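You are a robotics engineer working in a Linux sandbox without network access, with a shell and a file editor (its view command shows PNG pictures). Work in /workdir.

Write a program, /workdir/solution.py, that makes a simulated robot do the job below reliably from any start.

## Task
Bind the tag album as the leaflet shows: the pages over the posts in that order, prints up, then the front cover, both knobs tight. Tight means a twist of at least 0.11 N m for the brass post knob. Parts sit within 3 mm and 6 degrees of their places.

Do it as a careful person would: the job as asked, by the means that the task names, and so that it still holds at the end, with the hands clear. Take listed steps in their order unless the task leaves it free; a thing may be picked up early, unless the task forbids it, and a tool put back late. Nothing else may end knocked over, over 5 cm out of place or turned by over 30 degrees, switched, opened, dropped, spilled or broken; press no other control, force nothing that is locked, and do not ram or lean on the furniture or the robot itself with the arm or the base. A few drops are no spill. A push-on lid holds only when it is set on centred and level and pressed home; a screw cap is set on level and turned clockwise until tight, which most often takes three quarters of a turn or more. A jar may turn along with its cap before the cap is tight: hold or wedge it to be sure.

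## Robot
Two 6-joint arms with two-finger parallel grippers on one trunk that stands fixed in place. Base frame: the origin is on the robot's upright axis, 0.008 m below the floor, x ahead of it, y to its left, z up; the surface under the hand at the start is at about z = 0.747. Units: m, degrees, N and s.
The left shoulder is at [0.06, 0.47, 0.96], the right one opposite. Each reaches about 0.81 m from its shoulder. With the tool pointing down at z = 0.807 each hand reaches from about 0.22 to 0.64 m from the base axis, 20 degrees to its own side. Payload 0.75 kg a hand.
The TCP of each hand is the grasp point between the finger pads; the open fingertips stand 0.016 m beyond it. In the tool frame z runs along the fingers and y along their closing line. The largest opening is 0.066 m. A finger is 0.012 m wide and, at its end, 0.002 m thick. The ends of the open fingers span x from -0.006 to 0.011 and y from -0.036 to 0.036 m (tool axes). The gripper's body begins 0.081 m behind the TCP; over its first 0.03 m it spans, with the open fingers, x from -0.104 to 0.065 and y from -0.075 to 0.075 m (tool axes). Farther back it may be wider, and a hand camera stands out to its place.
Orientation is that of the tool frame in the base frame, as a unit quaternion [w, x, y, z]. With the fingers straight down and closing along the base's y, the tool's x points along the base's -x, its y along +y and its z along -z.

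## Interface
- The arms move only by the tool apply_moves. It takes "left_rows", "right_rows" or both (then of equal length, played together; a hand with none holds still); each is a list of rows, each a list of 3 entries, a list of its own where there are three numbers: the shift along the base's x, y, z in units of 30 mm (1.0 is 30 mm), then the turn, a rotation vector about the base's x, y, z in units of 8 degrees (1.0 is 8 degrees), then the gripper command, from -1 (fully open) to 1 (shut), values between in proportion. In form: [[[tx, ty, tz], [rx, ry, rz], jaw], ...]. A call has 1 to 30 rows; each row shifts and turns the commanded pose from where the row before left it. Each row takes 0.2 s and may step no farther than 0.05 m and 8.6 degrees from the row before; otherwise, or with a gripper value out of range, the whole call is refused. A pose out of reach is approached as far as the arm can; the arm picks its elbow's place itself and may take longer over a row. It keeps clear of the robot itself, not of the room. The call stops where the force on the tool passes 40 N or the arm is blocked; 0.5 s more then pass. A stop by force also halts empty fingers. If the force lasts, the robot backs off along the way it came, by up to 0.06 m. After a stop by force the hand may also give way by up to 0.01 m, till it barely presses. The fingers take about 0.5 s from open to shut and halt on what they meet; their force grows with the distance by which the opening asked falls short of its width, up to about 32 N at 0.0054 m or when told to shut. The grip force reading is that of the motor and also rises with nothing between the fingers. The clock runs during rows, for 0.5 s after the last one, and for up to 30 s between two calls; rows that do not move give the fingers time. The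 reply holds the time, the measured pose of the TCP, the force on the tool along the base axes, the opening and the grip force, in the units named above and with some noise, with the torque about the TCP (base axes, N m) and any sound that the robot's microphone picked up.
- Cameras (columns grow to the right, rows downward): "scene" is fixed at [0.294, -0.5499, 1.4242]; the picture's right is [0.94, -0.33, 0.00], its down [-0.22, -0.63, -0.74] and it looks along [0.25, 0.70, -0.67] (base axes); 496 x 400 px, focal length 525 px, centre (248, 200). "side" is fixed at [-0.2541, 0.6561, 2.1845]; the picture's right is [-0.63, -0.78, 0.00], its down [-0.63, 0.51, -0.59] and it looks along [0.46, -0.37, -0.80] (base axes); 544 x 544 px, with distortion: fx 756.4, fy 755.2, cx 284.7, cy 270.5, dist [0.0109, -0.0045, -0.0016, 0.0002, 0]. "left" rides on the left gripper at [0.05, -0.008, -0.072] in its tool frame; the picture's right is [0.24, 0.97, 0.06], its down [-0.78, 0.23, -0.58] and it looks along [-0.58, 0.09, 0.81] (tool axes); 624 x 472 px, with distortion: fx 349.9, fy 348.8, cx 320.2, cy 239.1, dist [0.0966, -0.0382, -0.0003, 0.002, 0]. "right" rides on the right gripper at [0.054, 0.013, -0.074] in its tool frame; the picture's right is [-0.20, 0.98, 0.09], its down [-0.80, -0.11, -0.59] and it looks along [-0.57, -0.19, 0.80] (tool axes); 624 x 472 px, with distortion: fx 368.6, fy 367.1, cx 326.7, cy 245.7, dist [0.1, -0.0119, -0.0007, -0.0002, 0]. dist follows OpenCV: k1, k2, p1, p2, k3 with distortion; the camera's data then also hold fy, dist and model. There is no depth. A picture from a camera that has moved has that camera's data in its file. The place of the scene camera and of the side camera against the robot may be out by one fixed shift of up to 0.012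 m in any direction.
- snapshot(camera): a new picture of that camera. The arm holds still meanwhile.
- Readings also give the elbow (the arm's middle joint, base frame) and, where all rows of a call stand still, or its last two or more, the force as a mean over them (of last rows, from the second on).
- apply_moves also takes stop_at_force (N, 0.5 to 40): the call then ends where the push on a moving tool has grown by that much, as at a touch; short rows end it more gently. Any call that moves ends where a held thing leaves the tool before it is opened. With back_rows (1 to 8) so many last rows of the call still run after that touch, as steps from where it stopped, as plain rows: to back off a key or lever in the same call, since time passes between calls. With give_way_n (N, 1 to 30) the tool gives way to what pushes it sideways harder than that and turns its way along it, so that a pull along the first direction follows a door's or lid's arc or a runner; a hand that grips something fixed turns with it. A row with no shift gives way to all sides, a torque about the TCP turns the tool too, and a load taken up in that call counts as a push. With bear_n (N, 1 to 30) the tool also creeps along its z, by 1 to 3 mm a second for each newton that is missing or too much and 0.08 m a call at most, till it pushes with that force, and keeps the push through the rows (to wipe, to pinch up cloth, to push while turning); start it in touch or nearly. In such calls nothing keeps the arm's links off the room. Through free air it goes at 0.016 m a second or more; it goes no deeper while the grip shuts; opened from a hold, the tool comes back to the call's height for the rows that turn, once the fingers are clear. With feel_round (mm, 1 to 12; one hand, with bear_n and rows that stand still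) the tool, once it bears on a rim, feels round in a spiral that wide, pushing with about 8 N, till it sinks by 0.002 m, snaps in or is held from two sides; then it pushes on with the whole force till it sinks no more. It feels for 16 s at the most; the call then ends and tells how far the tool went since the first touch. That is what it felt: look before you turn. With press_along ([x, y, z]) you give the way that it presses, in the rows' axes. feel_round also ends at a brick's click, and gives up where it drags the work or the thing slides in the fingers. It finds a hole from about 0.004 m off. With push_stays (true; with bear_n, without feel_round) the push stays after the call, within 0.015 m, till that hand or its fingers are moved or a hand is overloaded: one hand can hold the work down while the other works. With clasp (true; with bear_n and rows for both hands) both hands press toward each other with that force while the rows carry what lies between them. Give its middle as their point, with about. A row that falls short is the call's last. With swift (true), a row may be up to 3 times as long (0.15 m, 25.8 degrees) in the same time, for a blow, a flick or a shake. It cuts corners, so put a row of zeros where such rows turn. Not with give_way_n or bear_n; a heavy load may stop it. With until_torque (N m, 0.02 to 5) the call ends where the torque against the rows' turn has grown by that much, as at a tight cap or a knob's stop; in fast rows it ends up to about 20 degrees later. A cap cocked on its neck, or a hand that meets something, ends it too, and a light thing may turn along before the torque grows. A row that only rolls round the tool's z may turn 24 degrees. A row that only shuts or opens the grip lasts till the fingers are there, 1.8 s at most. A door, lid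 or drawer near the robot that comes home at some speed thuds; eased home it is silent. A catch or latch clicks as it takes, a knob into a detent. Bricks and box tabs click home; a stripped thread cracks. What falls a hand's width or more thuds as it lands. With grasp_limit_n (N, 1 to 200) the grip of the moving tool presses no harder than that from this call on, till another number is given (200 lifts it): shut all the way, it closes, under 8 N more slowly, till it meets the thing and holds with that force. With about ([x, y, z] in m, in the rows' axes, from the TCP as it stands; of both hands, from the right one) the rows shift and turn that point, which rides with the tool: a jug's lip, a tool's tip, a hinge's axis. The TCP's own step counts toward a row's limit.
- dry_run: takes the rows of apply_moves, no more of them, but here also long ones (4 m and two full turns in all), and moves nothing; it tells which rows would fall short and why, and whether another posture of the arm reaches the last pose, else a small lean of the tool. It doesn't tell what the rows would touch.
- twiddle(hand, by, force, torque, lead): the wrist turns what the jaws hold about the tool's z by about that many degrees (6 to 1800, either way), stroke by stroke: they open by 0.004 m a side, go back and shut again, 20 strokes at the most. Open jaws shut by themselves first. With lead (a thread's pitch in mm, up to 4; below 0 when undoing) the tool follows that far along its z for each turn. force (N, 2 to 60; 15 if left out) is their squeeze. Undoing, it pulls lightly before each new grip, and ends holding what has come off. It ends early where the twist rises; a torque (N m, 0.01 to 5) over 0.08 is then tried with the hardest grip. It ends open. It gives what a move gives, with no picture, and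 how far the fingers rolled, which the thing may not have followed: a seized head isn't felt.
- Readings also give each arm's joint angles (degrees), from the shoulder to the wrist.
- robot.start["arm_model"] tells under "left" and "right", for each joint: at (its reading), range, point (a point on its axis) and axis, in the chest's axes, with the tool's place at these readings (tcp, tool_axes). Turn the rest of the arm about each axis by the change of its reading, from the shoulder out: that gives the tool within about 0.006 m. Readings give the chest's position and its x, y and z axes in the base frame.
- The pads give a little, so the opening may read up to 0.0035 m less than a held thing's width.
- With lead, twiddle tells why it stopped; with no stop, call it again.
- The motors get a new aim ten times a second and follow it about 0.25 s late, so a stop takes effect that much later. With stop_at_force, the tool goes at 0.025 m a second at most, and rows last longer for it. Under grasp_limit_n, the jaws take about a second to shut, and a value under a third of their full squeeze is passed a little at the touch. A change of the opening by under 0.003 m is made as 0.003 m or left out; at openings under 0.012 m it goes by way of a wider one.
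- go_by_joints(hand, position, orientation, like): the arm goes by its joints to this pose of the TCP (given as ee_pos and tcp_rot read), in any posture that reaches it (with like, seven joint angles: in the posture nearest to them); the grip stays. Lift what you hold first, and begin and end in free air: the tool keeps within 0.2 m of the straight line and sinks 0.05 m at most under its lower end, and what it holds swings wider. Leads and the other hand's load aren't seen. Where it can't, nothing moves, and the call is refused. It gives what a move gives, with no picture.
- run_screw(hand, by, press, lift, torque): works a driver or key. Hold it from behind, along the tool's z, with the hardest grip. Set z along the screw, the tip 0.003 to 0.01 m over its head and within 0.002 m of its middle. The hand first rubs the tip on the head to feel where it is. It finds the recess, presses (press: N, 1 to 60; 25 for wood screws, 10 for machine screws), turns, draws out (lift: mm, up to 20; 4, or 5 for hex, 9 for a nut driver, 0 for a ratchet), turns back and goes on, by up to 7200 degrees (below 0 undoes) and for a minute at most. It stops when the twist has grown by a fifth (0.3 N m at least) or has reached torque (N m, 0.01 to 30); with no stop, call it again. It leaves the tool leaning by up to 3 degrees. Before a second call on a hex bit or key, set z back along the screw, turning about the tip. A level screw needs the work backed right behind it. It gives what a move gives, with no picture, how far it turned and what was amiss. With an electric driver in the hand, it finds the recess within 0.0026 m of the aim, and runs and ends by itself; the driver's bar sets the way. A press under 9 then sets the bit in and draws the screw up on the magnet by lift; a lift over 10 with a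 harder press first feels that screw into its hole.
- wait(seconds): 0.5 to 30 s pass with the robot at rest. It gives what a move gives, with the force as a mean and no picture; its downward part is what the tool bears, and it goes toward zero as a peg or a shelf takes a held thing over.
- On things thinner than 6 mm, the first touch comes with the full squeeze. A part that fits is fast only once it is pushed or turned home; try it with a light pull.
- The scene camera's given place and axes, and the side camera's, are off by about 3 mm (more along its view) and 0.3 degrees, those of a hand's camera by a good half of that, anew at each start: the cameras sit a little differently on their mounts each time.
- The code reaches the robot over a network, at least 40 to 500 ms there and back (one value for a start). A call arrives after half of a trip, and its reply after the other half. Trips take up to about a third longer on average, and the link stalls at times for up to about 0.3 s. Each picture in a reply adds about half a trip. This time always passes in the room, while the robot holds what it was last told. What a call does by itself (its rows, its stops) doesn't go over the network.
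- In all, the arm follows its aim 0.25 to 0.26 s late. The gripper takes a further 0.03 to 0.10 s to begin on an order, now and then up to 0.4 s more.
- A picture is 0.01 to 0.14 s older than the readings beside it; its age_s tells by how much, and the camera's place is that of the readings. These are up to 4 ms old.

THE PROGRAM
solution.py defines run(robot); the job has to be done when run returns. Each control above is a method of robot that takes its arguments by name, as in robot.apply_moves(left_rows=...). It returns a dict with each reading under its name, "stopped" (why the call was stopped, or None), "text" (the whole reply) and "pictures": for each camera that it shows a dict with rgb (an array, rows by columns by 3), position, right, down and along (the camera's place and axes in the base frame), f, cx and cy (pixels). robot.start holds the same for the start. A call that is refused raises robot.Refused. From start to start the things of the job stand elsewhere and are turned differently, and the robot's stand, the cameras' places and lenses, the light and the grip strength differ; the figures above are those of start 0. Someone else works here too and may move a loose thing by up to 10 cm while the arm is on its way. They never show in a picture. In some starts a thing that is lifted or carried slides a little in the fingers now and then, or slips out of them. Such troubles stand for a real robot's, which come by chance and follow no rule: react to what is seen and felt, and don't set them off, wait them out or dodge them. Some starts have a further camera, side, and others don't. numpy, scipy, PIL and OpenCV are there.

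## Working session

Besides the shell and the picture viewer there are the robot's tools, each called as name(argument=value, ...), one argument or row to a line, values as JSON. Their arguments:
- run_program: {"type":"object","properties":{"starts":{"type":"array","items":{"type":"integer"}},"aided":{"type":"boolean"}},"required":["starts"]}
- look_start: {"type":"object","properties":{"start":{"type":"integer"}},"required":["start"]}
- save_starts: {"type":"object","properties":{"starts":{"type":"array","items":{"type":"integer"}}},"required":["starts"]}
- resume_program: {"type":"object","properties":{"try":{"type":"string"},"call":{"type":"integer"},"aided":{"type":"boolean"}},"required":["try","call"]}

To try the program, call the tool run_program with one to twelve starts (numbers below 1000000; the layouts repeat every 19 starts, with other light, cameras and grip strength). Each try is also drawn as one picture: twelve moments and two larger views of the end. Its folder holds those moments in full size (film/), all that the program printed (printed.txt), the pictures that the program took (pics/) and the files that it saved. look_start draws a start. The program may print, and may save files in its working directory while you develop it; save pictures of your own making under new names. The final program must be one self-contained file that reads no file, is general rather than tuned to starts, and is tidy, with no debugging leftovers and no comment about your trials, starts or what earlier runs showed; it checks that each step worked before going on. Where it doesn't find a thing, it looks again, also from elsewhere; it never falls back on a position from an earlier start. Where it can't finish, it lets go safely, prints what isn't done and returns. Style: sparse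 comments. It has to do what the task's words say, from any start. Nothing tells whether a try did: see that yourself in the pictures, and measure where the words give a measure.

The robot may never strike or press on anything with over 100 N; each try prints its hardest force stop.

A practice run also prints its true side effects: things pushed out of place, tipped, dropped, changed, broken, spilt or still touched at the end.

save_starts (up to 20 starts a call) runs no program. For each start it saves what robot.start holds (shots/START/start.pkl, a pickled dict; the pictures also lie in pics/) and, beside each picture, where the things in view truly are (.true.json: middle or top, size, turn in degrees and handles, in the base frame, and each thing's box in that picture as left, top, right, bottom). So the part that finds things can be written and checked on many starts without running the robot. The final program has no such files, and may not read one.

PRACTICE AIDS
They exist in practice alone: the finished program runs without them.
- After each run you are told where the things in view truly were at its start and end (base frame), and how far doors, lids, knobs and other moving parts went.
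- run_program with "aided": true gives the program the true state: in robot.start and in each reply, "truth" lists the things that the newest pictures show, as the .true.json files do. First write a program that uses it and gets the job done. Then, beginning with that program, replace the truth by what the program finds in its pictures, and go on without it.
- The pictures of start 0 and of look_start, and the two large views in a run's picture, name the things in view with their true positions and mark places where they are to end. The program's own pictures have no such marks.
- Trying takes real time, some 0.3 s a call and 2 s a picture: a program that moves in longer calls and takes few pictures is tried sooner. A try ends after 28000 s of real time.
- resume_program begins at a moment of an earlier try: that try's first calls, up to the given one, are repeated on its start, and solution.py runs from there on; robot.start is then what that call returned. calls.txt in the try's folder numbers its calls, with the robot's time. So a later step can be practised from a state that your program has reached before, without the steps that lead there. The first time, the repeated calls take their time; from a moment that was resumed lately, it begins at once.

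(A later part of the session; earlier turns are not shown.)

View /workdir/v/scene1.png

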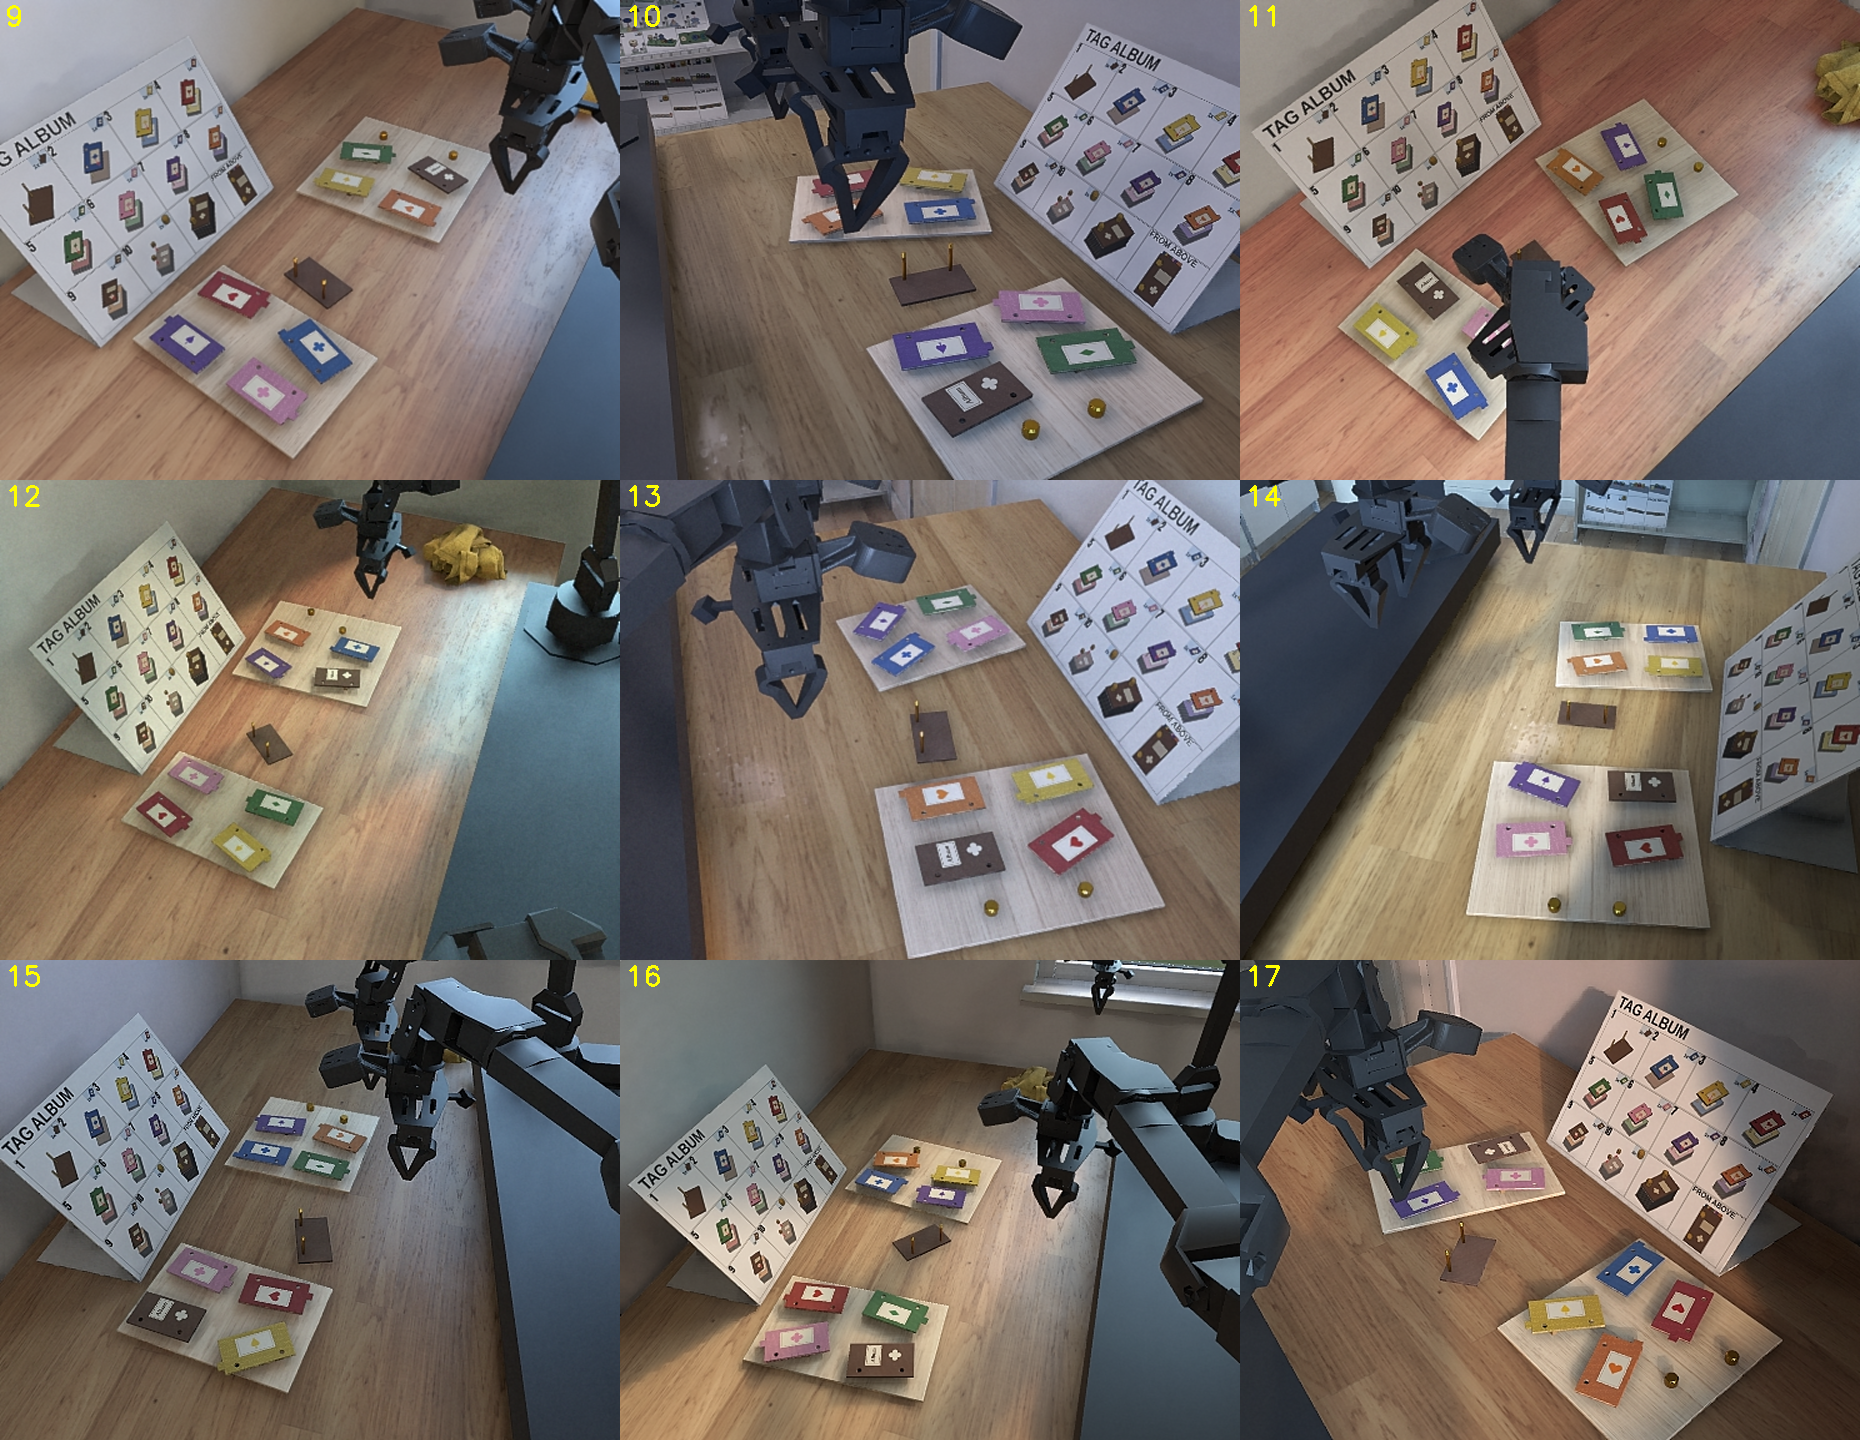

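View /workdir/v/left0.png

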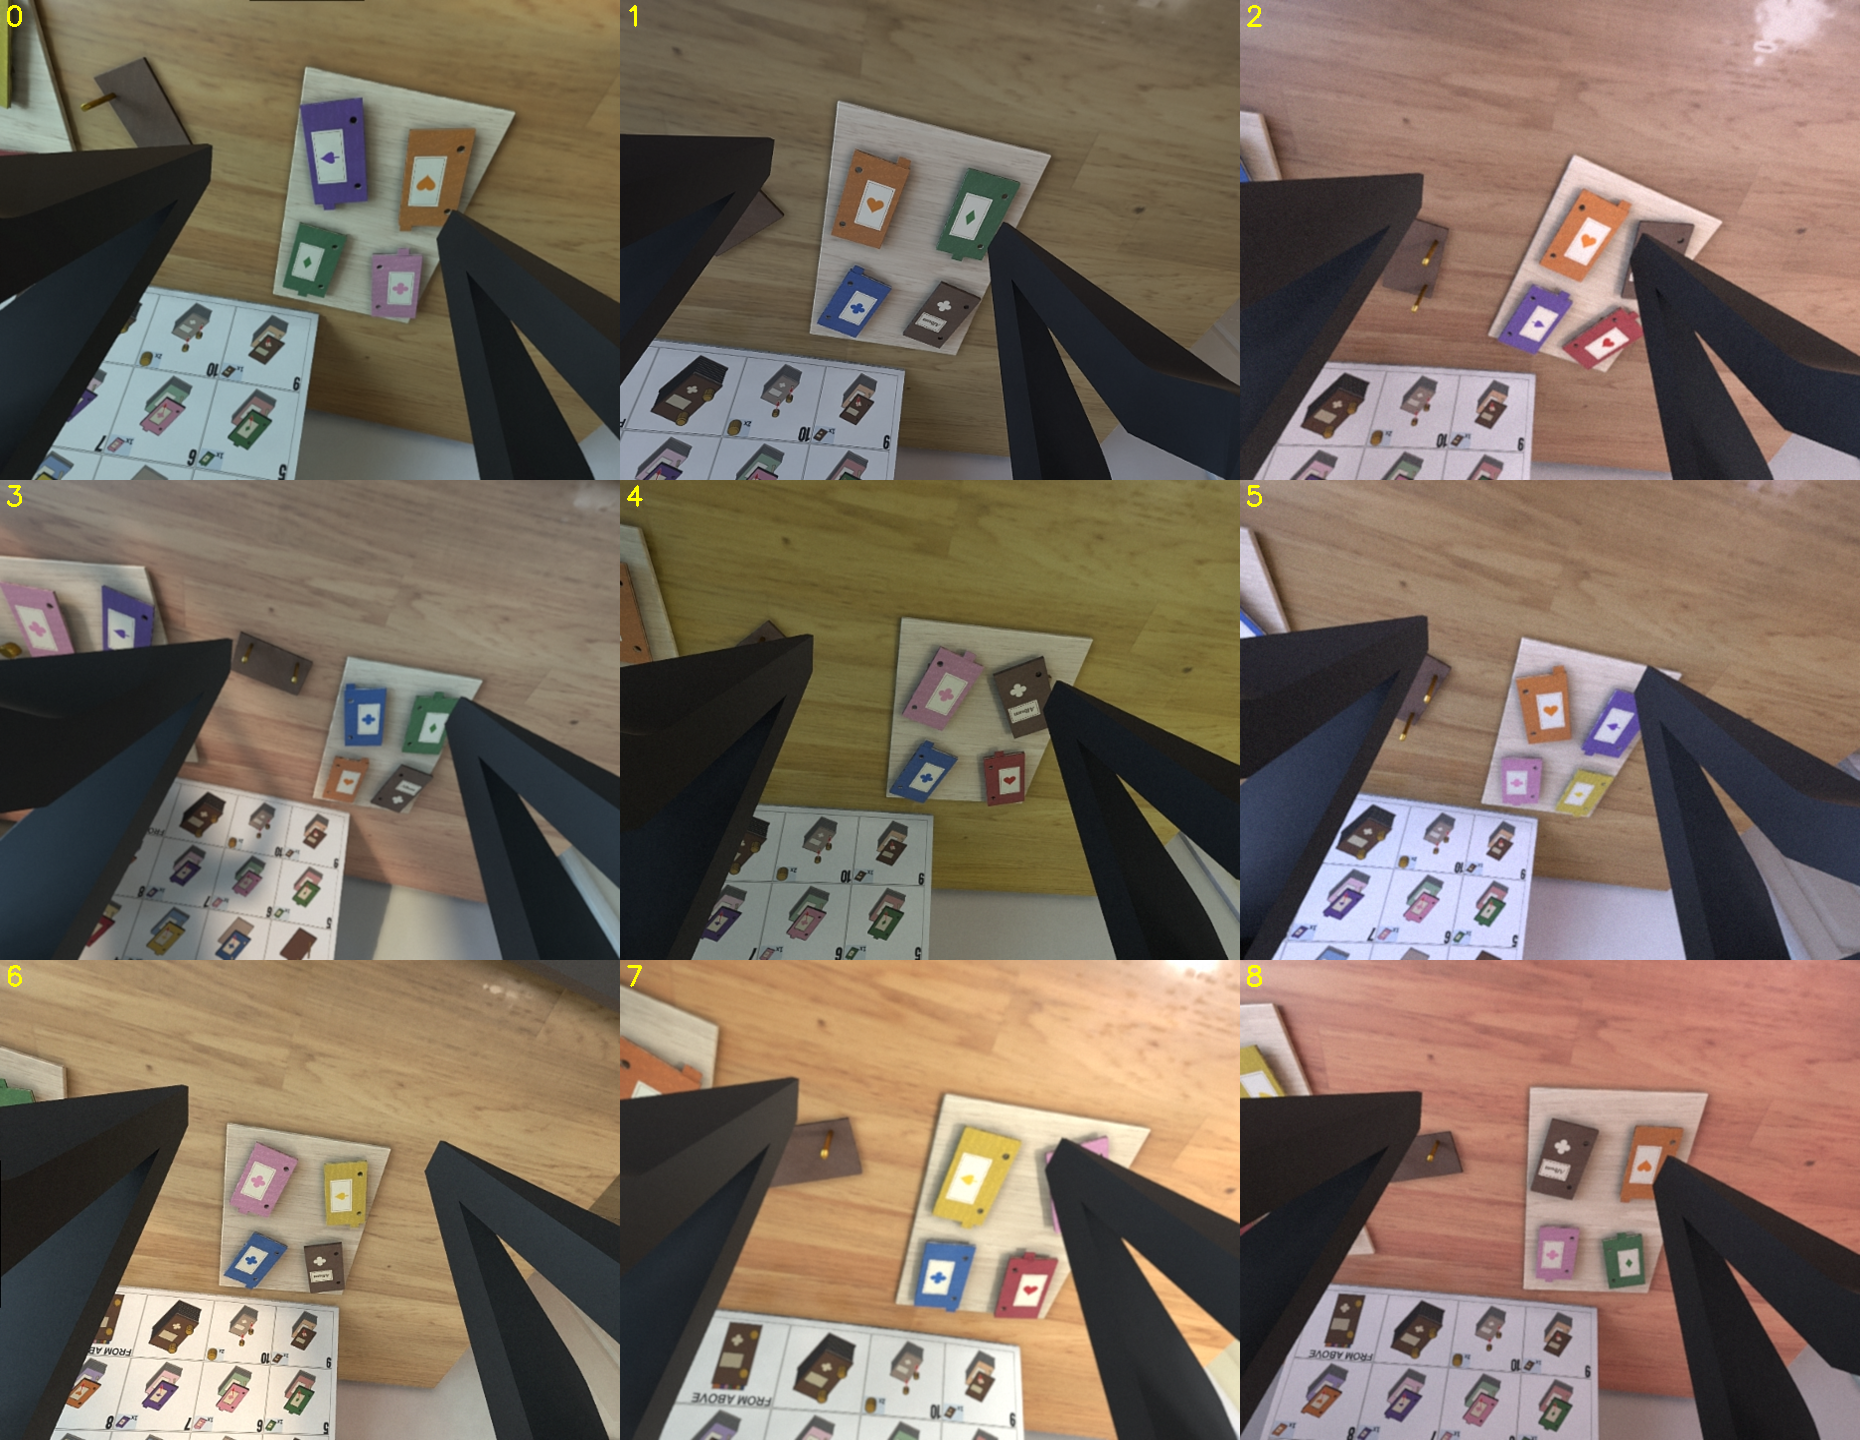

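```bash
cd /workdir; cat > dev/ov2.py <<'E'
import pickle,json,glob,numpy as np,cv2
from scipy.spatial.transform import Rotation as R
np.set_printoptions(precision=3,suppress=True,linewidth=200)
for s in range(20):
    d=pickle.load(open(f'shots/{s}/start.pkl','rb'))
    tl=set()
    for f in glob.glob(f'shots/{s}/pics/*.true.json'):
        for t in json.load(open(f))['things']:
            tl.add(t.get('tilt'))
    o=[]
    for h in('left','right'):
        m=d['arm_model'][h]; P=np.array(m['point'])
        q=d[h+'_tcp_rot']; Rm=R.from_quat(q[1:]+q[:1]).as_matrix(); p=d['pictures'][h]
        o+=[P[1],np.linalg.norm([P[3]-P[1],P[5]-P[3],m['tcp']-P[5]],axis=1),Rm.T@(p['position']-d[h+'_ee_pos']),Rm.T@p['along']]
    print(s,tl,d['chest position'],*o)
E
python3 dev/ov2.py
cat > solution.py <<'E'
import time, os, numpy as np
def run(robot):
    print(os.getcwd())
    def show(tag, r, h='right'):
        print(tag, r['clock'], r[h+'_ee_pos'], r[h+'_tcp_rot'], r[h+'_wrist_force'], r[h+'_joint angles'], r['stopped'], list(r['pictures']))
    show('start', robot.start)
    Z=[[0,0,0],[0,0,0],-1]
    t=time.time(); r=robot.apply_moves(right_rows=[Z]); print(time.time()-t); print(r['text']); print(r.keys())
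    for i in range(3): show('zero', robot.apply_moves(right_rows=[Z]))
    show('+x30', robot.apply_moves(right_rows=[[[1,0,0],[0,0,0],-1]]))
    for i in range(2): show('zero', robot.apply_moves(right_rows=[Z]))
    show('-x30', robot.apply_moves(right_rows=[[[-1,0,0],[0,0,0],-1]]))
    for i in range(2): show('zero', robot.apply_moves(right_rows=[Z]))
    for ax in range(3):
        for sg in (1,-1):
            for i in range(8):
                v=[0,0,0]; v[ax]=sg*2/30
                show(f'{ax} {sg*2}', robot.apply_moves(right_rows=[[v,[0,0,0],-1]]))
    t=time.time(); r=robot.snapshot(camera='right'); print(time.time()-t); print(r['text']); print(r.keys())
    r=robot.dry_run(right_rows=[[[10,0,-5],[0,0,0],-1]]); print(r)
E
```

```text
0 {0} [0.0, 0.0, 0.96] [0.06 0.47 0.  ] [0.306 0.3   0.2  ] [ 0.05  -0.009 -0.073] [-0.576  0.093  0.812] [ 0.06 -0.47  0.  ] [0.306 0.3   0.2  ] [ 0.054  0.013 -0.074] [-0.567 -0.193  0.801]
1 {0, None} [0.0001, 0.0001, 0.96] [0.06 0.47 0.  ] [0.306 0.3   0.2  ] [ 0.05  -0.01  -0.075] [-0.535  0.202  0.82 ] [ 0.06 -0.47  0.  ] [0.306 0.3   0.2  ] [ 0.047  0.016 -0.075] [-0.566 -0.147  0.812]
2 {0} [-0.0, -0.0001, 0.9601] [0.06 0.47 0.  ] [0.306 0.3   0.2  ] [ 0.048 -0.01  -0.074] [-0.518  0.15   0.842] [ 0.06 -0.47  0.  ] [0.306 0.3   0.2  ] [ 0.05   0.012 -0.071] [-0.638 -0.162  0.753]
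3 {0, None} [-0.0001, -0.0002, 0.9599] [0.06 0.47 0.  ] [0.306 0.3   0.2  ] [ 0.046 -0.018 -0.071] [-0.569  0.085  0.818] [ 0.06 -0.47  0.  ] [0.306 0.3   0.2  ] [ 0.045  0.016 -0.07 ] [-0.609 -0.219  0.762]
4 {0} [-0.0, -0.0001, 0.9601] [0.06 0.47 0.  ] [0.306 0.3   0.2  ] [ 0.049 -0.017 -0.073] [-0.561  0.187  0.807] [ 0.06 -0.47  0.  ] [0.306 0.3   0.2  ] [ 0.046  0.014 -0.069] [-0.566 -0.191  0.802]
5 {0} [0.0, 0.0, 0.9599] [0.06 0.47 0.  ] [0.306 0.3   0.2  ] [ 0.049 -0.011 -0.072] [-0.64   0.129  0.757] [ 0.06 -0.47  0.  ] [0.306 0.3   0.2  ] [ 0.053  0.015 -0.072] [-0.531 -0.203  0.823]
6 {0} [0.0001, -0.0001, 0.96] [0.06 0.47 0.  ] [0.306 0.3   0.2  ] [ 0.046 -0.016 -0.071] [-0.596  0.197  0.779] [ 0.06 -0.47  0.  ] [0.306 0.3   0.2  ] [ 0.048  0.012 -0.07 ] [-0.579 -0.138  0.804]
7 {0} [0.0, -0.0001, 0.96] [0.06 0.47 0.  ] [0.306 0.3   0.2  ] [ 0.051 -0.019 -0.074] [-0.592  0.19   0.783] [ 0.06 -0.47  0.  ] [0.306 0.3   0.2  ] [ 0.052  0.009 -0.075] [-0.571 -0.087  0.816]
8 {0} [0.0, -0.0001, 0.96] [0.06 0.47 0.  ] [0.306 0.3   0.2  ] [ 0.049 -0.01  -0.076] [-0.548  0.1    0.831] [ 0.06 -0.47  0.  ] [0.306 0.3   0.2  ] [ 0.048  0.011 -0.069] [-0.633 -0.132  0.763]
9 {0} [-0.0, -0.0002, 0.96] [0.06 0.47 0.  ] [0.306 0.3   0.2  ] [ 0.047 -0.016 -0.075] [-0.618  0.168  0.768] [ 0.06 -0.47  0.  ] [0.306 0.3   0.2  ] [ 0.044  0.017 -0.07 ] [-0.561 -0.216  0.8  ]
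10 {0} [-0.0001, 0.0001, 0.9599] [0.06 0.47 0.  ] [0.306 0.3   0.2  ] [ 0.047 -0.019 -0.074] [-0.603  0.197  0.773] [ 0.06 -0.47  0.  ] [0.306 0.3   0.2  ] [ 0.049  0.008 -0.072] [-0.525 -0.183  0.831]
11 {0, None} [-0.0002, -0.0001, 0.96] [0.06 0.47 0.  ] [0.306 0.3   0.2  ] [ 0.049 -0.013 -0.07 ] [-0.591  0.107  0.8  ] [ 0.06 -0.47  0.  ] [0.306 0.3   0.2  ] [ 0.049  0.009 -0.07 ] [-0.533 -0.158  0.831]
12 {0} [0.0001, 0.0, 0.96] [0.06 0.47 0.  ] [0.306 0.3   0.2  ] [ 0.048 -0.007 -0.071] [-0.536  0.099  0.838] [ 0.06 -0.47  0.  ] [0.306 0.3   0.2  ] [ 0.044  0.009 -0.069] [-0.568 -0.205  0.797]
13 {0} [-0.0002, 0.0001, 0.9601] [0.06 0.47 0.  ] [0.306 0.3   0.2  ] [ 0.045 -0.017 -0.072] [-0.512  0.183  0.839] [ 0.06 -0.47  0.  ] [0.306 0.3   0.2  ] [ 0.05   0.008 -0.071] [-0.546 -0.155  0.823]
14 {0} [-0.0001, 0.0, 0.96] [0.06 0.47 0.  ] [0.306 0.3   0.2  ] [ 0.048 -0.013 -0.074] [-0.519  0.082  0.851] [ 0.06 -0.47  0.  ] [0.306 0.3   0.2  ] [ 0.048  0.013 -0.072] [-0.559 -0.144  0.816]
15 {0} [-0.0, 0.0001, 0.9601] [0.06 0.47 0.  ] [0.306 0.3   0.2  ] [ 0.053 -0.017 -0.073] [-0.597  0.194  0.778] [ 0.06 -0.47  0.  ] [0.306 0.3   0.2  ] [ 0.047  0.015 -0.074] [-0.595 -0.118  0.795]
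16 {0, None} [-0.0, -0.0, 0.9599] [0.06 0.47 0.  ] [0.306 0.3   0.2  ] [ 0.044 -0.007 -0.071] [-0.536  0.072  0.841] [ 0.06 -0.47  0.  ] [0.306 0.3   0.2  ] [ 0.045  0.018 -0.071] [-0.598 -0.222  0.77 ]
17 {0} [-0.0001, 0.0001, 0.9602] [0.06 0.47 0.  ] [0.306 0.3   0.2  ] [ 0.055 -0.016 -0.075] [-0.552  0.119  0.825] [ 0.06 -0.47  0.  ] [0.306 0.3   0.2  ] [ 0.048  0.012 -0.069] [-0.639 -0.126  0.759]
18 {0} [0.0001, -0.0001, 0.96] [0.06 0.47 0.  ] [0.306 0.3   0.2  ] [ 0.05  -0.012 -0.076] [-0.53   0.079  0.844] [ 0.06 -0.47  0.  ] [0.306 0.3   0.2  ] [ 0.049  0.009 -0.072] [-0.552 -0.114  0.826]
19 {0, None} [-0.0002, 0.0001, 0.9599] [0.06 0.47 0.  ] [0.306 0.3   0.2  ] [ 0.046 -0.019 -0.074] [-0.611  0.162  0.774] [ 0.06 -0.47  0.  ] [0.306 0.3   0.2  ] [ 0.048  0.011 -0.073] [-0.55  -0.078  0.832]
```

run_program(
  starts=[0],
  aided=true,
)

```text
start 0: the program ran to its end; ended at 45 s after 60 calls; force stops 0; side effects: none; picture: runs/002_start0/film.png
truly, at the start (base frame, m): album back cover middle [0.51, 0.073, 0.772], turned 124.0 degrees; blue album page middle [0.486, -0.161, 0.765], turned 119.0 degrees; yellow album page middle [0.476, -0.06, 0.765], turned 75.0 degrees; red album page middle [0.626, -0.045, 0.765], turned -77.0 degrees; green album page middle [0.613, 0.261, 0.765], turned -90.0 degrees; pink album page middle [0.607, 0.359, 0.765], turned 109.0 degrees; purple album page middle [0.485, 0.252, 0.765], turned -67.0 degrees; orange album page middle [0.482, 0.344, 0.765], turned -73.0 degrees; album front cover middle [0.638, -0.142, 0.765], turned -65.0 degrees; brass post knob middle [0.62, -0.217, 0.762], turned -108.0 degrees; brass post knob middle [0.534, -0.206, 0.762], turned 126.0 degrees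; page board middle [0.546, 0.304, 0.755], turned -86.0 degrees; cover board middle [0.561, -0.14, 0.755], turned -83.0 degrees
truly, at the end (base frame, m): album back cover middle [0.51, 0.073, 0.772], turned 124.0 degrees; blue album page middle [0.486, -0.161, 0.765], turned 119.0 degrees; yellow album page middle [0.476, -0.06, 0.765], turned 75.0 degrees; red album page middle [0.626, -0.045, 0.765], turned -77.0 degrees; green album page middle [0.613, 0.261, 0.765], turned -90.0 degrees; pink album page middle [0.607, 0.359, 0.765], turned 109.0 degrees; purple album page middle [0.485, 0.252, 0.765], turned -67.0 degrees; orange album page middle [0.482, 0.344, 0.765], turned -73.0 degrees; album front cover middle [0.638, -0.142, 0.765], turned -65.0 degrees; brass post knob middle [0.62, -0.217, 0.762], turned -108.0 degrees; brass post knob middle [0.534, -0.206, 0.762], turned 126.0 degrees; page board middle [0.546, 0.304, 0.755], turned -86.0 degrees; cover board middle [0.561, -0.14, 0.755], turned -83.0 degrees

2 -2 44.5 [0.3347, -0.1176, 1.017] [-0.011, 0.0, 1.0, -0.014] [5.4, 6.9, 2.0] [52.0, 19.0, 0.0, 72.4, 0.1, 90.7, 52.0] None []
0.5426230430603027
taken
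dict_keys(['stopped', 'text', 'taken', 'truth', 'pictures'])
{'stopped': None, 'text': 'right hand would fall short: row 1 (row 1: the arm is stretched; short by 0.123 m and 0.0 degrees; no clear posture reaches the last pose from here)', 'right hand would fall short': 'row 1 (row 1: the arm is stretched; short by 0.123 m and 0.0 degrees; no clear posture reaches the last pose from here)', 'truth': [{'name': 'album back cover', 'centre': [0.51, 0.073, 0.772], 'size': [0.055, 0.096, 0.048], 'yaw': 124.0, 'tilt': 0, 'foot_top_z': [0.747, 0.796]}, {'name': 'blue album page', 'centre': [0.486, -0.161, 0.765], 'size': [0.053, 0.102, 0.004], 'yaw': 119.0, 'tilt': 0, 'foot_top_z': [0.763, 0.767]}, {'name': 'yellow album page', 'centre': [0.476, -0.06, 0.765], 'size': [0.053, 0.102, 0.004], 'yaw': 75.0, 'tilt': 0, 'foot_top_z': [0.763, 0.767]}, {'name': 'red album page', 'centre': [0.626, -0.045, 0.765], 'size': [0.053, 0.102, 0.004], 'yaw': -77.0, 'tilt': 0, 'foot_top_z': [0.763, 0.767]}, {'name': 'green album page', 'centre': [0.613, 0.261, 0.765], 'size': [0.053, 0.102, 0.004], 'yaw': -90.0, 'tilt': 0, 'foot_top_z': [0.763, 0.767]}, {'name': 'pink album page', 'centre': [0.607, 0.359, 0.765], 'size': [0.053, 0.102, 0.004], 'yaw': 109.0, 'tilt': 0, 'foot_top_z': [0.763, 0.767]}, {'name': 'purple album page', 'centre': [0.485, 0.252, 0.765], 'size': [0.053, 0.102, 0.004], 'yaw': -67.0, 'tilt': 0, 'foot_top_z': [0.763, 0.767]}, {'name': 'orange album page', 'centre': [0.482, 0.344, 0.765], 'size': [0.053, 0.102, 0.004], 'yaw': -73.0, 'tilt': 0, 'foot_top_z': [0.763, 0.767]}, {'name': 'album front cover', 'centre': [0.638, -0.142, 0.765], 'size': [0.055, 0.096, 0.005], 'yaw': -65.0, 'tilt': 0, 'foot_top_z': [0.763, 0.768]}, {'name': 'brass post knob', 'centre': [0.62, -0.217, 0.762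], 'size': [0.017, 0.017, 0.014], 'yaw': -108.0, 'tilt': 0, 'foot_top_z': [0.755, 0.769]}, {'name': 'brass post knob', 'centre': [0.534, -0.206, 0.762], 'size': [0.017, 0.017, 0.014], 'yaw': 126.0, 'tilt': 0, 'foot_top_z': [0.755, 0.769]}, {'name': 'page board', 'centre': [0.546, 0.304, 0.755], 'size': [0.178, 0.263, 0.015], 'yaw': -86.0, 'tilt': 0, 'foot_top_z': [0.747, 0.763]}, {'name': 'cover board', 'centre': [0.561, -0.14, 0.755], 'size': [0.271, 0.301, 0.015], 'yaw': -83.0, 'tilt': 0, 'foot_top_z': [0.748, 0.763]}], 'pictures': {}}
```

```bash
cd /workdir; ls -R runs/002_start0 | head -40; cut -c1-250 runs/002_start0/printed.txt | head -90; head -5 runs/002_start0/calls.txt
```

```text
runs/002_start0:
calls.txt
film
film.png
pics
printed.txt
solution.py

runs/002_start0/film:
00_0s.png
01_5s.png
02_11s.png
03_11s.png
04_16s.png
05_21s.png
06_27s.png
07_32s.png
08_38s.png
09_38s.png
10_43s.png
11_45s.png

runs/002_start0/pics:
000_left.json
000_left.png
000_right.json
000_right.png
000_scene.json
000_scene.png
000_side.json
000_side.png
067_right.json
067_right.png
/workdir/runs/002_start0
start 0.0 [0.3333, -0.1191, 1.0261] [-0.004, 0.0, 1.0, -0.004] [-0.7, -1.4, -0.2] [52.0, 17.6, 0.0, 72.8, 0.1, 90.3, 52.0] None ['scene', 'right', 'left', 'side']
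0.47887134552001953
clock: 0.8
left_ee_pos: [0.4078, 0.2466, 1.0038]
left_tcp_rot: [-0.006, 0.0, 1.0, 0.003]
left_wrist_force: [-1.5, -0.2, -0.9]
left_mean force: [-1.32, 0.63, -0.79]
left_ft_torque: [-0.03, -0.14, 0.05]
left_grip_width: 0.066
left_gripper_force: 0.2
left_joint angles: [32.7, 11.6, 0.0, 85.8, 0.1, 83.4, 32.6]
left_elbow: [0.1601, 0.4059, 1.2421]
right_ee_pos: [0.3334, -0.1191, 1.0261]
right_tcp_rot: [-0.004, 0.0, 1.0, -0.004]
right_wrist_force: [-0.5, -0.6, -0.8]
right_mean force: [-0.54, -1.17, -0.87]
right_ft_torque: [0.11, -0.08, 0.03]
right_grip_width: 0.066
right_gripper_force: 0.1
right_joint angles: [52.0, 17.6, 0.0, 72.8, 0.1, 90.3, 52.0]
right_elbow: [0.1511, -0.3539, 1.228]
right joints allow a turn about the tool's z of: [120.0, -220.0]
chest position: [0.0, 0.0, 0.96]
chest axes: [[1.0, 0.0, 0.0], [0.0, 1.0, 0.0], [0.0, 0.0, 1.0]]
dict_keys(['stopped', 'text', 'clock', 'left_ee_pos', 'left_tcp_rot', 'left_wrist_force', 'left_mean force', 'left_ft_torque', 'left_grip_width', 'left_gripper_force', 'left_joint angles', 'left_elbow', 'right_ee_pos', 'right_tcp_rot', 'right_wrist_f
zero 1.6 [0.3334, -0.1191, 1.0261] [-0.004, 0.0, 1.0, -0.004] [-1.0, -1.0, -1.1] [52.0, 17.6, 0.0, 72.8, 0.1, 90.3, 52.0] None []
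zero 2.3 [0.3334, -0.1191, 1.0261] [-0.004, 0.0, 1.0, -0.004] [-1.5, -1.4, -1.1] [52.0, 17.6, 0.0, 72.8, 0.1, 90.3, 52.0] None []
zero 3.1 [0.3334, -0.1191, 1.0261] [-0.004, 0.0, 1.0, -0.004] [-1.2, -0.8, -1.0] [52.0, 17.6, 0.0, 72.8, 0.1, 90.3, 52.0] None []
+x30 3.8 [0.36, -0.1179, 1.0314] [-0.003, 0.0, 1.0, -0.002] [-5.2, -6.4, -2.5] [49.5, 21.2, 0.0, 66.3, 0.1, 92.8, 49.5] None []
zero 4.6 [0.3609, -0.1175, 1.0316] [-0.003, 0.0, 1.0, -0.002] [-5.8, -5.2, -2.2] [49.5, 21.4, 0.0, 66.0, 0.1, 93.0, 49.4] None []
zero 5.4 [0.3609, -0.1175, 1.0316] [-0.003, 0.0, 1.0, -0.002] [-5.8, -5.6, -4.3] [49.5, 21.4, 0.0, 66.0, 0.1, 93.0, 49.4] None []
-x30 6.1 [0.3361, -0.1157, 1.0176] [-0.012, 0.001, 1.0, -0.016] [6.2, 5.6, 1.7] [52.1, 19.7, 0.0, 71.3, 0.1, 91.4, 52.1] None []
zero 6.9 [0.3349, -0.1159, 1.0177] [-0.012, 0.001, 1.0, -0.016] [6.3, 6.6, 2.3] [52.1, 19.5, 0.0, 71.6, 0.1, 91.2, 52.2] None []
zero 7.7 [0.3349, -0.1159, 1.0177] [-0.012, 0.001, 1.0, -0.016] [5.0, 6.8, 2.2] [52.1, 19.5, 0.0, 71.6, 0.1, 91.2, 52.2] None []
0 2 8.4 [0.3349, -0.1159, 1.0177] [-0.012, 0.001, 1.0, -0.016] [1.1, 1.5, -1.1] [52.1, 19.5, 0.0, 71.6, 0.1, 91.2, 52.2] None []
0 2 9.2 [0.3361, -0.1165, 1.0175] [-0.012, 0.001, 1.0, -0.016] [-0.1, -1.0, -1.9] [52.0, 19.5, 0.0, 71.6, 0.1, 91.2, 52.0] None []
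0 2 9.9 [0.338, -0.1182, 1.0174] [-0.012, 0.001, 1.0, -0.015] [-0.7, -0.3, -2.6] [51.7, 19.5, 0.0, 71.6, 0.1, 91.2, 51.6] None []
0 2 10.7 [0.3398, -0.1186, 1.0184] [-0.012, 0.0, 1.0, -0.014] [-1.7, -0.5, -2.4] [51.4, 19.5, 0.0, 71.4, 0.1, 91.2, 51.4] None []
0 2 11.5 [0.3418, -0.1183, 1.0208] [-0.01, 0.0, 1.0, -0.01] [-1.9, -1.4, -3.0] [51.2, 19.5, 0.0, 70.9, 0.1, 91.2, 51.2] None []
0 2 12.2 [0.3437, -0.1191, 1.0217] [-0.009, 0.0, 1.0, -0.01] [-2.3, -3.4, -2.9] [51.0, 19.5, 0.0, 70.8, 0.1, 91.2, 51.0] None []
0 2 13.0 [0.3447, -0.1181, 1.0248] [-0.006, 0.0, 1.0, -0.007] [-3.1, -3.2, -3.1] [51.0, 19.5, 0.0, 70.2, 0.1, 91.3, 50.9] None []
0 2 13.8 [0.3469, -0.1193, 1.0254] [-0.005, 0.0, 1.0, -0.006] [-2.4, -1.9, -1.4] [50.7, 19.5, 0.0, 70.1, 0.1, 91.4, 50.6] None []
0 -2 14.5 [0.347, -0.1193, 1.0254] [-0.005, 0.0, 1.0, -0.006] [1.1, 0.8, 1.7] [50.7, 19.5, 0.0, 70.1, 0.1, 91.4, 50.6] None []
0 -2 15.3 [0.3468, -0.1188, 1.0253] [-0.005, 0.0, 1.0, -0.005] [3.3, 2.8, 3.0] [50.7, 19.5, 0.0, 70.1, 0.1, 91.3, 50.7] None []
0 -2 16.0 [0.3454, -0.1182, 1.0241] [-0.006, 0.0, 1.0, -0.006] [2.8, 2.4, 2.7] [50.9, 19.5, 0.0, 70.3, 0.1, 91.2, 50.8] None []
0 -2 16.8 [0.343, -0.1178, 1.021] [-0.008, 0.0, 1.0, -0.009] [4.8, 5.0, 2.0] [51.2, 19.5, 0.0, 70.8, 0.1, 91.0, 51.1] None []
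0 -2 17.6 [0.3415, -0.1187, 1.0177] [-0.01, 0.0, 1.0, -0.011] [5.1, 5.9, 1.7] [51.3, 19.5, 0.0, 71.5, 0.1, 90.7, 51.2] None []
0 -2 18.3 [0.3401, -0.1179, 1.0171] [-0.01, 0.0, 1.0, -0.012] [4.9, 6.1, 1.3] [51.4, 19.5, 0.0, 71.6, 0.1, 90.7, 51.4] None []
0 -2 19.1 [0.3386, -0.118, 1.0158] [-0.012, 0.0, 1.0, -0.014] [6.2, 7.0, 2.0] [51.6, 19.5, 0.0, 71.9, 0.1, 90.7, 51.6] None []
0 -2 19.9 [0.3362, -0.1191, 1.0165] [-0.012, 0.0, 1.0, -0.015] [6.1, 5.9, 0.8] [51.8, 19.1, 0.0, 72.5, 0.1, 90.6, 51.8] None []
1 2 20.6 [0.3347, -0.1177, 1.0162] [-0.012, 0.001, 1.0, -0.015] [2.8, 2.4, -0.8] [52.0, 19.1, 0.0, 72.5, 0.1, 90.6, 52.0] None []
1 2 21.4 [0.3339, -0.1163, 1.0175] [-0.01, 0.0, 1.0, -0.013] [-1.1, -1.7, -2.7] [52.2, 19.0, 0.0, 72.3, 0.1, 90.6, 52.2] None []
1 2 22.1 [0.3339, -0.1141, 1.02] [-0.008, 0.0, 1.0, -0.01] [-2.3, -3.0, -2.5] [52.4, 19.0, 0.0, 71.8, 0.1, 90.6, 52.4] None []
1 2 22.9 [0.3332, -0.1118, 1.0235] [-0.006, 0.0, 1.0, -0.007] [-2.1, -3.6, -3.0] [52.6, 19.0, 0.0, 71.1, 0.1, 90.9, 52.6] None []
1 2 23.7 [0.3327, -0.1101, 1.0252] [-0.004, 0.0, 1.0, -0.005] [-3.3, -4.0, -3.4] [52.8, 19.0, 0.0, 70.8, 0.1, 91.0, 52.7] None []
1 2 24.4 [0.333, -0.1088, 1.0284] [-0.003, 0.0, 1.0, -0.003] [-4.0, -6.1, -3.4] [52.9, 19.0, 0.0, 70.2, 0.1, 91.2, 52.8] None []
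1 2 25.2 [0.3333, -0.1076, 1.0304] [-0.001, 0.0, 1.0, -0.001] [-4.1, -5.7, -2.7] [53.0, 19.1, 0.0, 69.7, 0.1, 91.4, 52.9] None []
1 2 25.9 [0.3324, -0.1052, 1.0296] [-0.001, 0.0, 1.0, -0.001] [-4.1, -6.4, -3.1] [53.2, 19.5, 0.0, 69.3, 0.1, 91.4, 53.1] None []
1 -2 26.7 [0.3324, -0.1052, 1.0296] [-0.002, 0.0, 1.0, -0.001] [-2.0, -4.7, -1.9] [53.2, 19.5, 0.0, 69.3, 0.1, 91.4, 53.1] None []
1 -2 27.5 [0.3322, -0.1054, 1.0292] [-0.002, 0.0, 1.0, -0.002] [2.3, 2.5, 1.8] [53.2, 19.5, 0.0, 69.4, 0.1, 91.4, 53.1] None []
1 -2 28.2 [0.3326, -0.1066, 1.028] [-0.003, -0.001, 1.0, -0.004] [1.8, 3.3, 3.1] [53.1, 19.5, 0.0, 69.6, 0.1, 91.4, 53.0] None []
1 -2 29.0 [0.3329, -0.1089, 1.0242] [-0.005, -0.001, 1.0, -0.007] [3.0, 3.7, 3.6] [52.9, 19.5, 0.0, 70.3, 0.1, 91.2, 52.8] None []
1 -2 29.8 [0.3326, -0.1107, 1.0203] [-0.009, -0.001, 1.0, -0.011] [3.9, 5.4, 1.6] [52.8, 19.5, 0.0, 71.1, 0.1, 91.0, 52.7] None []
1 -2 30.5 [0.3328, -0.1124, 1.0182] [-0.01, 0.0, 1.0, -0.012] [4.2, 6.6, 1.6] [52.6, 19.5, 0.0, 71.5, 0.1, 90.9, 52.5] None []
1 -2 31.3 [0.3337, -0.1141, 1.0166] [-0.011, 0.0, 1.0, -0.014] [4.8, 7.5, 2.1] [52.4, 19.5, 0.0, 71.8, 0.1, 90.8, 52.3] None []
1 -2 32.0 [0.3332, -0.1168, 1.0169] [-0.012, 0.0, 1.0, -0.015] [5.0, 6.7, 1.4] [52.3, 19.1, 0.0, 72.4, 0.1, 90.7, 52.2] None []
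2 2 32.8 [0.3343, -0.1176, 1.017] [-0.012, 0.0, 1.0, -0.015] [1.6, 3.6, -1.1] [52.1, 19.1, 0.0, 72.4, 0.1, 90.7, 52.0] None []
2 2 33.6 [0.3343, -0.1177, 1.0173] [-0.011, 0.0, 1.0, -0.014] [3.2, 3.0, -0.7] [52.1, 19.0, 0.0, 72.4, 0.1, 90.7, 52.0] None []
2 2 34.5 [0.334, -0.1187, 1.0186] [-0.013, 0.0, 1.0, -0.017] [-0.2, 0.1, -3.4] [52.0, 19.0, 0.0, 72.2, 0.1, 91.3, 52.0] None []
2 2 35.2 [0.3344, -0.1184, 1.0226] [-0.012, 0.0, 1.0, -0.016] [-1.3, 0.0, -3.4] [52.0, 19.0, 0.0, 71.4, 0.1, 91.9, 52.0] None []
2 2 36.0 [0.3345, -0.1181, 1.0248] [-0.012, 0.0, 1.0, -0.015] [-1.0, -1.0, -3.6] [52.0, 19.0, 0.0, 71.0, 0.1, 92.2, 52.0] None []
2 2 36.7 [0.3347, -0.1178, 1.0272] [-0.011, 0.0, 1.0, -0.014] [-0.3, -1.3, -2.8] [52.0, 19.0, 0.0, 70.5, 0.1, 92.6, 52.0] None []
2 2 37.5 [0.3349, -0.1178, 1.0298] [-0.011, 0.0, 1.0, -0.014] [-1.0, -1.2, -2.3] [52.0, 19.0, 0.0, 70.0, 0.1, 93.1, 52.0] None []
2 2 38.3 [0.3348, -0.1177, 1.0316] [-0.011, 0.0, 1.0, -0.013] [-0.7, -0.8, -3.5] [52.0, 19.0, 0.0, 69.7, 0.1, 93.4, 52.0] None []
2 -2 39.0 [0.3348, -0.1177, 1.0316] [-0.011, 0.0, 1.0, -0.013] [3.4, 4.6, 0.6] [52.0, 19.0, 0.0, 69.7, 0.1, 93.4, 52.0] None []
2 -2 39.8 [0.3352, -0.1172, 1.0308] [-0.01, 0.0, 1.0, -0.012] [5.4, 5.9, 2.1] [52.0, 19.0, 0.0, 69.8, 0.1, 93.0, 52.0] None []
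2 -2 40.5 [0.335, -0.1175, 1.0276] [-0.01, 0.0, 1.0, -0.013] [4.1, 6.1, 2.2] [52.0, 19.0, 0.0, 70.5, 0.1, 92.5, 52.0] None []
2 -2 41.4 [0.3354, -0.1169, 1.0269] [-0.01, 0.0, 1.0, -0.012] [5.3, 6.2, 2.5] [52.0, 19.0, 0.0, 70.6, 0.1, 92.2, 52.0] None []
2 -2 42.2 [0.3353, -0.117, 1.0244] [-0.01, 0.0, 1.0, -0.012] [4.1, 6.1, 1.8] [52.0, 19.0, 0.0, 71.0, 0.1, 91.8, 52.0] None []
2 -2 42.9 [0.3352, -0.1171, 1.0224] [-0.01, 0.0, 1.0, -0.013] [4.7, 6.1, 1.9] [52.0, 19.0, 0.0, 71.4, 0.1, 91.5, 52.0] None []
2 -2 43.7 [0.3349, -0.1174, 1.02] [-0.011, 0.0, 1.0, -0.013] [4.5, 7.5, 1.8] [52.0, 19.0, 0.0, 71.9, 0.1, 91.1, 52.0] None []
2 -2 44.5 [0.3347, -0.1176, 1.017] [-0.011, 0.0, 1.0, -0.014] [5.4, 6.9, 2.0] [52.0, 19.0, 0.0, 72.4, 0.1, 90.7, 52.0] None []
0.5426230430603027
taken
dict_keys(['stopped', 'text', 'taken', 'truth', 'pictures'])
{'stopped': None, 'text': 'right hand would fall short: row 1 (row 1: the arm is stretched; short by 0.123 m and 0.0 degrees; no clear posture reaches the last pose from here)', 'right hand would fall short': 'row 1 (row 1: the arm is stretched; shor
1 0.8 s apply_moves
2 1.6 s apply_moves
3 2.3 s apply_moves
4 3.1 s apply_moves
5 3.8 s apply_moves
```

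```bash
cd /workdir; mkdir -p src; cat > src/kin0.py <<'E'
import pickle, time
import numpy as np, cv2
from scipy.spatial.transform import Rotation
np.set_printoptions(precision=3, suppress=True, linewidth=200)
DEG = np.pi / 180
def rot(v): return cv2.Rodrigues(np.asarray(v, float))[0]
def rotvec(R): return Rotation.from_matrix(R).as_rotvec()
def pose(R=np.eye(3), p=(0, 0, 0)):
    T = np.eye(4); T[:3, :3] = R; T[:3, 3] = p
    return T
def inv(T): return pose(T[:3, :3].T, -T[:3, :3].T @ T[:3, 3])
def rz(a): return rot([0, 0, a])
def ry(a): return rot([0, a, 0])
def rx(a): return rot([a, 0, 0])
DOWN = np.diag([-1., 1, -1])
USED = [0, 1, 3, 4, 5, 6]
class Chain:
    def __init__(s, start, side):
        m = start['arm_model'][side]
        chest = np.array([0, 0, 0.96])
        s.q0 = np.array(m['at'])[USED] * DEG
        s.range = np.array(m['range'])[USED] * DEG
        s.pts = np.array(m['point'])[USED] + chest
        s.axes = np.array(m['axis'])[USED]; s.axes /= np.linalg.norm(s.axes, axis=1)[:, None]
        s.T0 = pose(Rotation.from_matrix(np.array(m['tool_axes']).T).as_matrix(), np.array(m['tcp']) + chest)
        s.side = side
    def fk(s, q, full=False):
        T = np.eye(4); A = []; P = []
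        for a, p, d in zip(s.axes, s.pts, q - s.q0):
            A.append(T[:3, :3] @ a); P.append(T[:3, :3] @ p + T[:3, 3])
            R = rot(a * d); T = T @ pose(R, p - R @ p)
        T = T @ s.T0
        if not full: return T
        A = np.array(A); P = np.array(P)
        return T, np.vstack([np.cross(A, T[:3, 3] - P).T, A.T]), P
    def ik(s, T, q):
        q = q.copy()
        for i in range(100):
            F, J, _ = s.fk(q, True)
            e = np.r_[T[:3, 3] - F[:3, 3], rotvec(T[:3, :3] @ F[:3, :3].T)]
            if np.abs(e).max() < 1e-6: return q
            d = np.linalg.solve(J.T @ J + 1e-7 * np.eye(6), J.T @ e)
            q += d * min(1, 0.2 / np.abs(d).max())
            q[2] = max(q[2], 13 * DEG)
        return None
    def read(s, r):
        h = s.side
        q = np.array(r[h + '_joint angles'])[USED] * DEG
        F, J, P = s.fk(q, True)
        w = r[h + '_tcp_rot']; R = Rotation.from_quat(list(w[1:]) + [w[0]]).as_matrix()
        Je = np.zeros((3, 6)); Je[:, :2] = np.cross(J[3:, :2].T, P[2] - P[:2]).T
        A = np.vstack([J[:3] / 1.5e-4, J[3:] / 8e-4, Je / 3e-4, np.eye(6) / 7e-4])
        b = np.r_[(r[h + '_ee_pos'] - F[:3, 3]) / 1.5e-4, rotvec(R @ F[:3, :3].T) / 8e-4, (r[h + '_elbow'] - P[2]) / 3e-4, np.zeros(6)]
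        return q + np.linalg.lstsq(A, b, rcond=None)[0]
LOG = []
class Arm(Chain):
    def __init__(s, robot, side):
        super().__init__(robot.start, side)
        s.robot = robot; s.q = s.read(robot.start); s.qc = s.q.copy(); s.jaw = -1; s.r = robot.start
    def send(s, qs, jaw=None, **kw):
        if jaw is not None: s.jaw = jaw
        for k in range(0, len(qs), 30):
            rows = []; T = s.fk(s.qc)
            for q in qs[k:k + 30]:
                N = s.fk(q)
                rows.append([((N[:3, 3] - T[:3, 3]) / 0.03).tolist(), (rotvec(N[:3, :3] @ T[:3, :3].T) / (8 * DEG)).tolist(), s.jaw])
                T = N; s.qc = q.copy()
            s.r = r = s.robot.apply_moves(**{s.side + '_rows': rows}, **kw)
            s.q = s.read(r)
            LOG.append(dict(kind='move', side=s.side, qc=s.qc.copy(), q=s.q.copy(), r={a: b for a, b in r.items() if a != 'pictures'}))
            if r['stopped']: print('STOPPED', r['stopped'])
    def goq(s, q, hold=1, speed=1.0):
        n = 1
        while True:
            qs = [s.qc + (q - s.qc) * (i / n) for i in range(n + 1)]
            Ts = [s.fk(x) for x in qs]
            if all(np.linalg.norm(a[:3, 3] - b[:3, 3]) < 0.035 * speed and np.linalg.norm(rotvec(a[:3, :3] @ b[:3, :3].T)) < 8 * DEG * speed for a, b in zip(Ts, Ts[1:])): break
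            n += 1
        s.send(qs[1:] + [q] * hold)
    def go(s, T, **kw):
        q = s.ik(T, s.qc)
        if q is None: print('no ik', T[:3, 3]); return False
        s.goq(q, **kw); return True
    def snap(s, tag='', cam=None):
        cam = cam or s.side
        r = s.robot.snapshot(camera=cam)
        LOG.append(dict(kind='pic', side=s.side, cam=cam, tag=tag, qc=s.qc.copy(), q=s.q.copy(), pic=r['pictures'][cam], truth=r.get('truth'), width=s.r[s.side + '_grip_width']))
        return r['pictures'][cam]
def save(): pickle.dump(LOG, open('log.pkl', 'wb'))
E
cat > src/e1.py <<'E'
def run(robot):
    R = Arm(robot, 'right'); L = Arm(robot, 'left')
    try:
        def at(p, yaw=0, lean=0): return pose(rz(yaw * DEG) @ ry(-lean * DEG) @ DOWN, p)
        for z in (0.90, 0.84, 0.805):
            R.go(at([0.486, -0.161, z], 29)); R.snap('blue')
        R.snap('s', 'scene')
        R.go(at([0.534, -0.206, 0.81], 0)); R.snap('knob')
        R.go(at([0.50, -0.206, 0.82], 0, 35)); R.snap('knob low')
        R.go(at([0.60, -0.15, 0.83], 25, 20)); R.snap('front')
        R.go(at([0.40, -0.30, 0.95], 0, 0))
        for j in (-0.5, 0, 0.5, 1):
            R.send([R.qc] * 3, jaw=j); R.snap('jaw'); print(j, R.r['right_grip_width'], R.r['right_gripper_force'])
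        R.send([R.qc] * 3, jaw=-1)
        L.go(at([0.49, 0.09, 0.88], -40, 0)); L.snap('back')
        L.go(at([0.505, 0.08, 0.835], -40, 10)); L.snap('back')
        L.go(at([0.48, 0.10, 0.835], -40, 35)); L.snap('back')
        L.go(at([0.55, 0.10, 1.0], -5, 20)); L.snap('leaflet')
        L.go(at([0.40, 0.05, 0.85], 0, 0))
        R.go(at([0.40, -0.15, 0.88], 90, 60)); R.snap('hand')
        L.go(at([0.40, 0.05, 0.85], -90, 0)); R.snap('hand')
        L.go(at([0.35, 0.3, 0.95], 0, 0))
        R.go(at([0.38, -0.05, 0.90], 0, 0))
        for j in range(6):
            for sg, n in ((1, 14), (-1, 22), (1, 8)):
                for i in range(n):
                    q = R.qc.copy(); q[j] += sg * DEG * [0.1, 0.25, 0.2, 0.15, 0.15, 0.15][j]
                    R.send([q, q]); LOG[-1]['j'] = j
    finally:
        save()
E
cat src/kin0.py src/e1.py > solution.py
```

```text
(no output)
```

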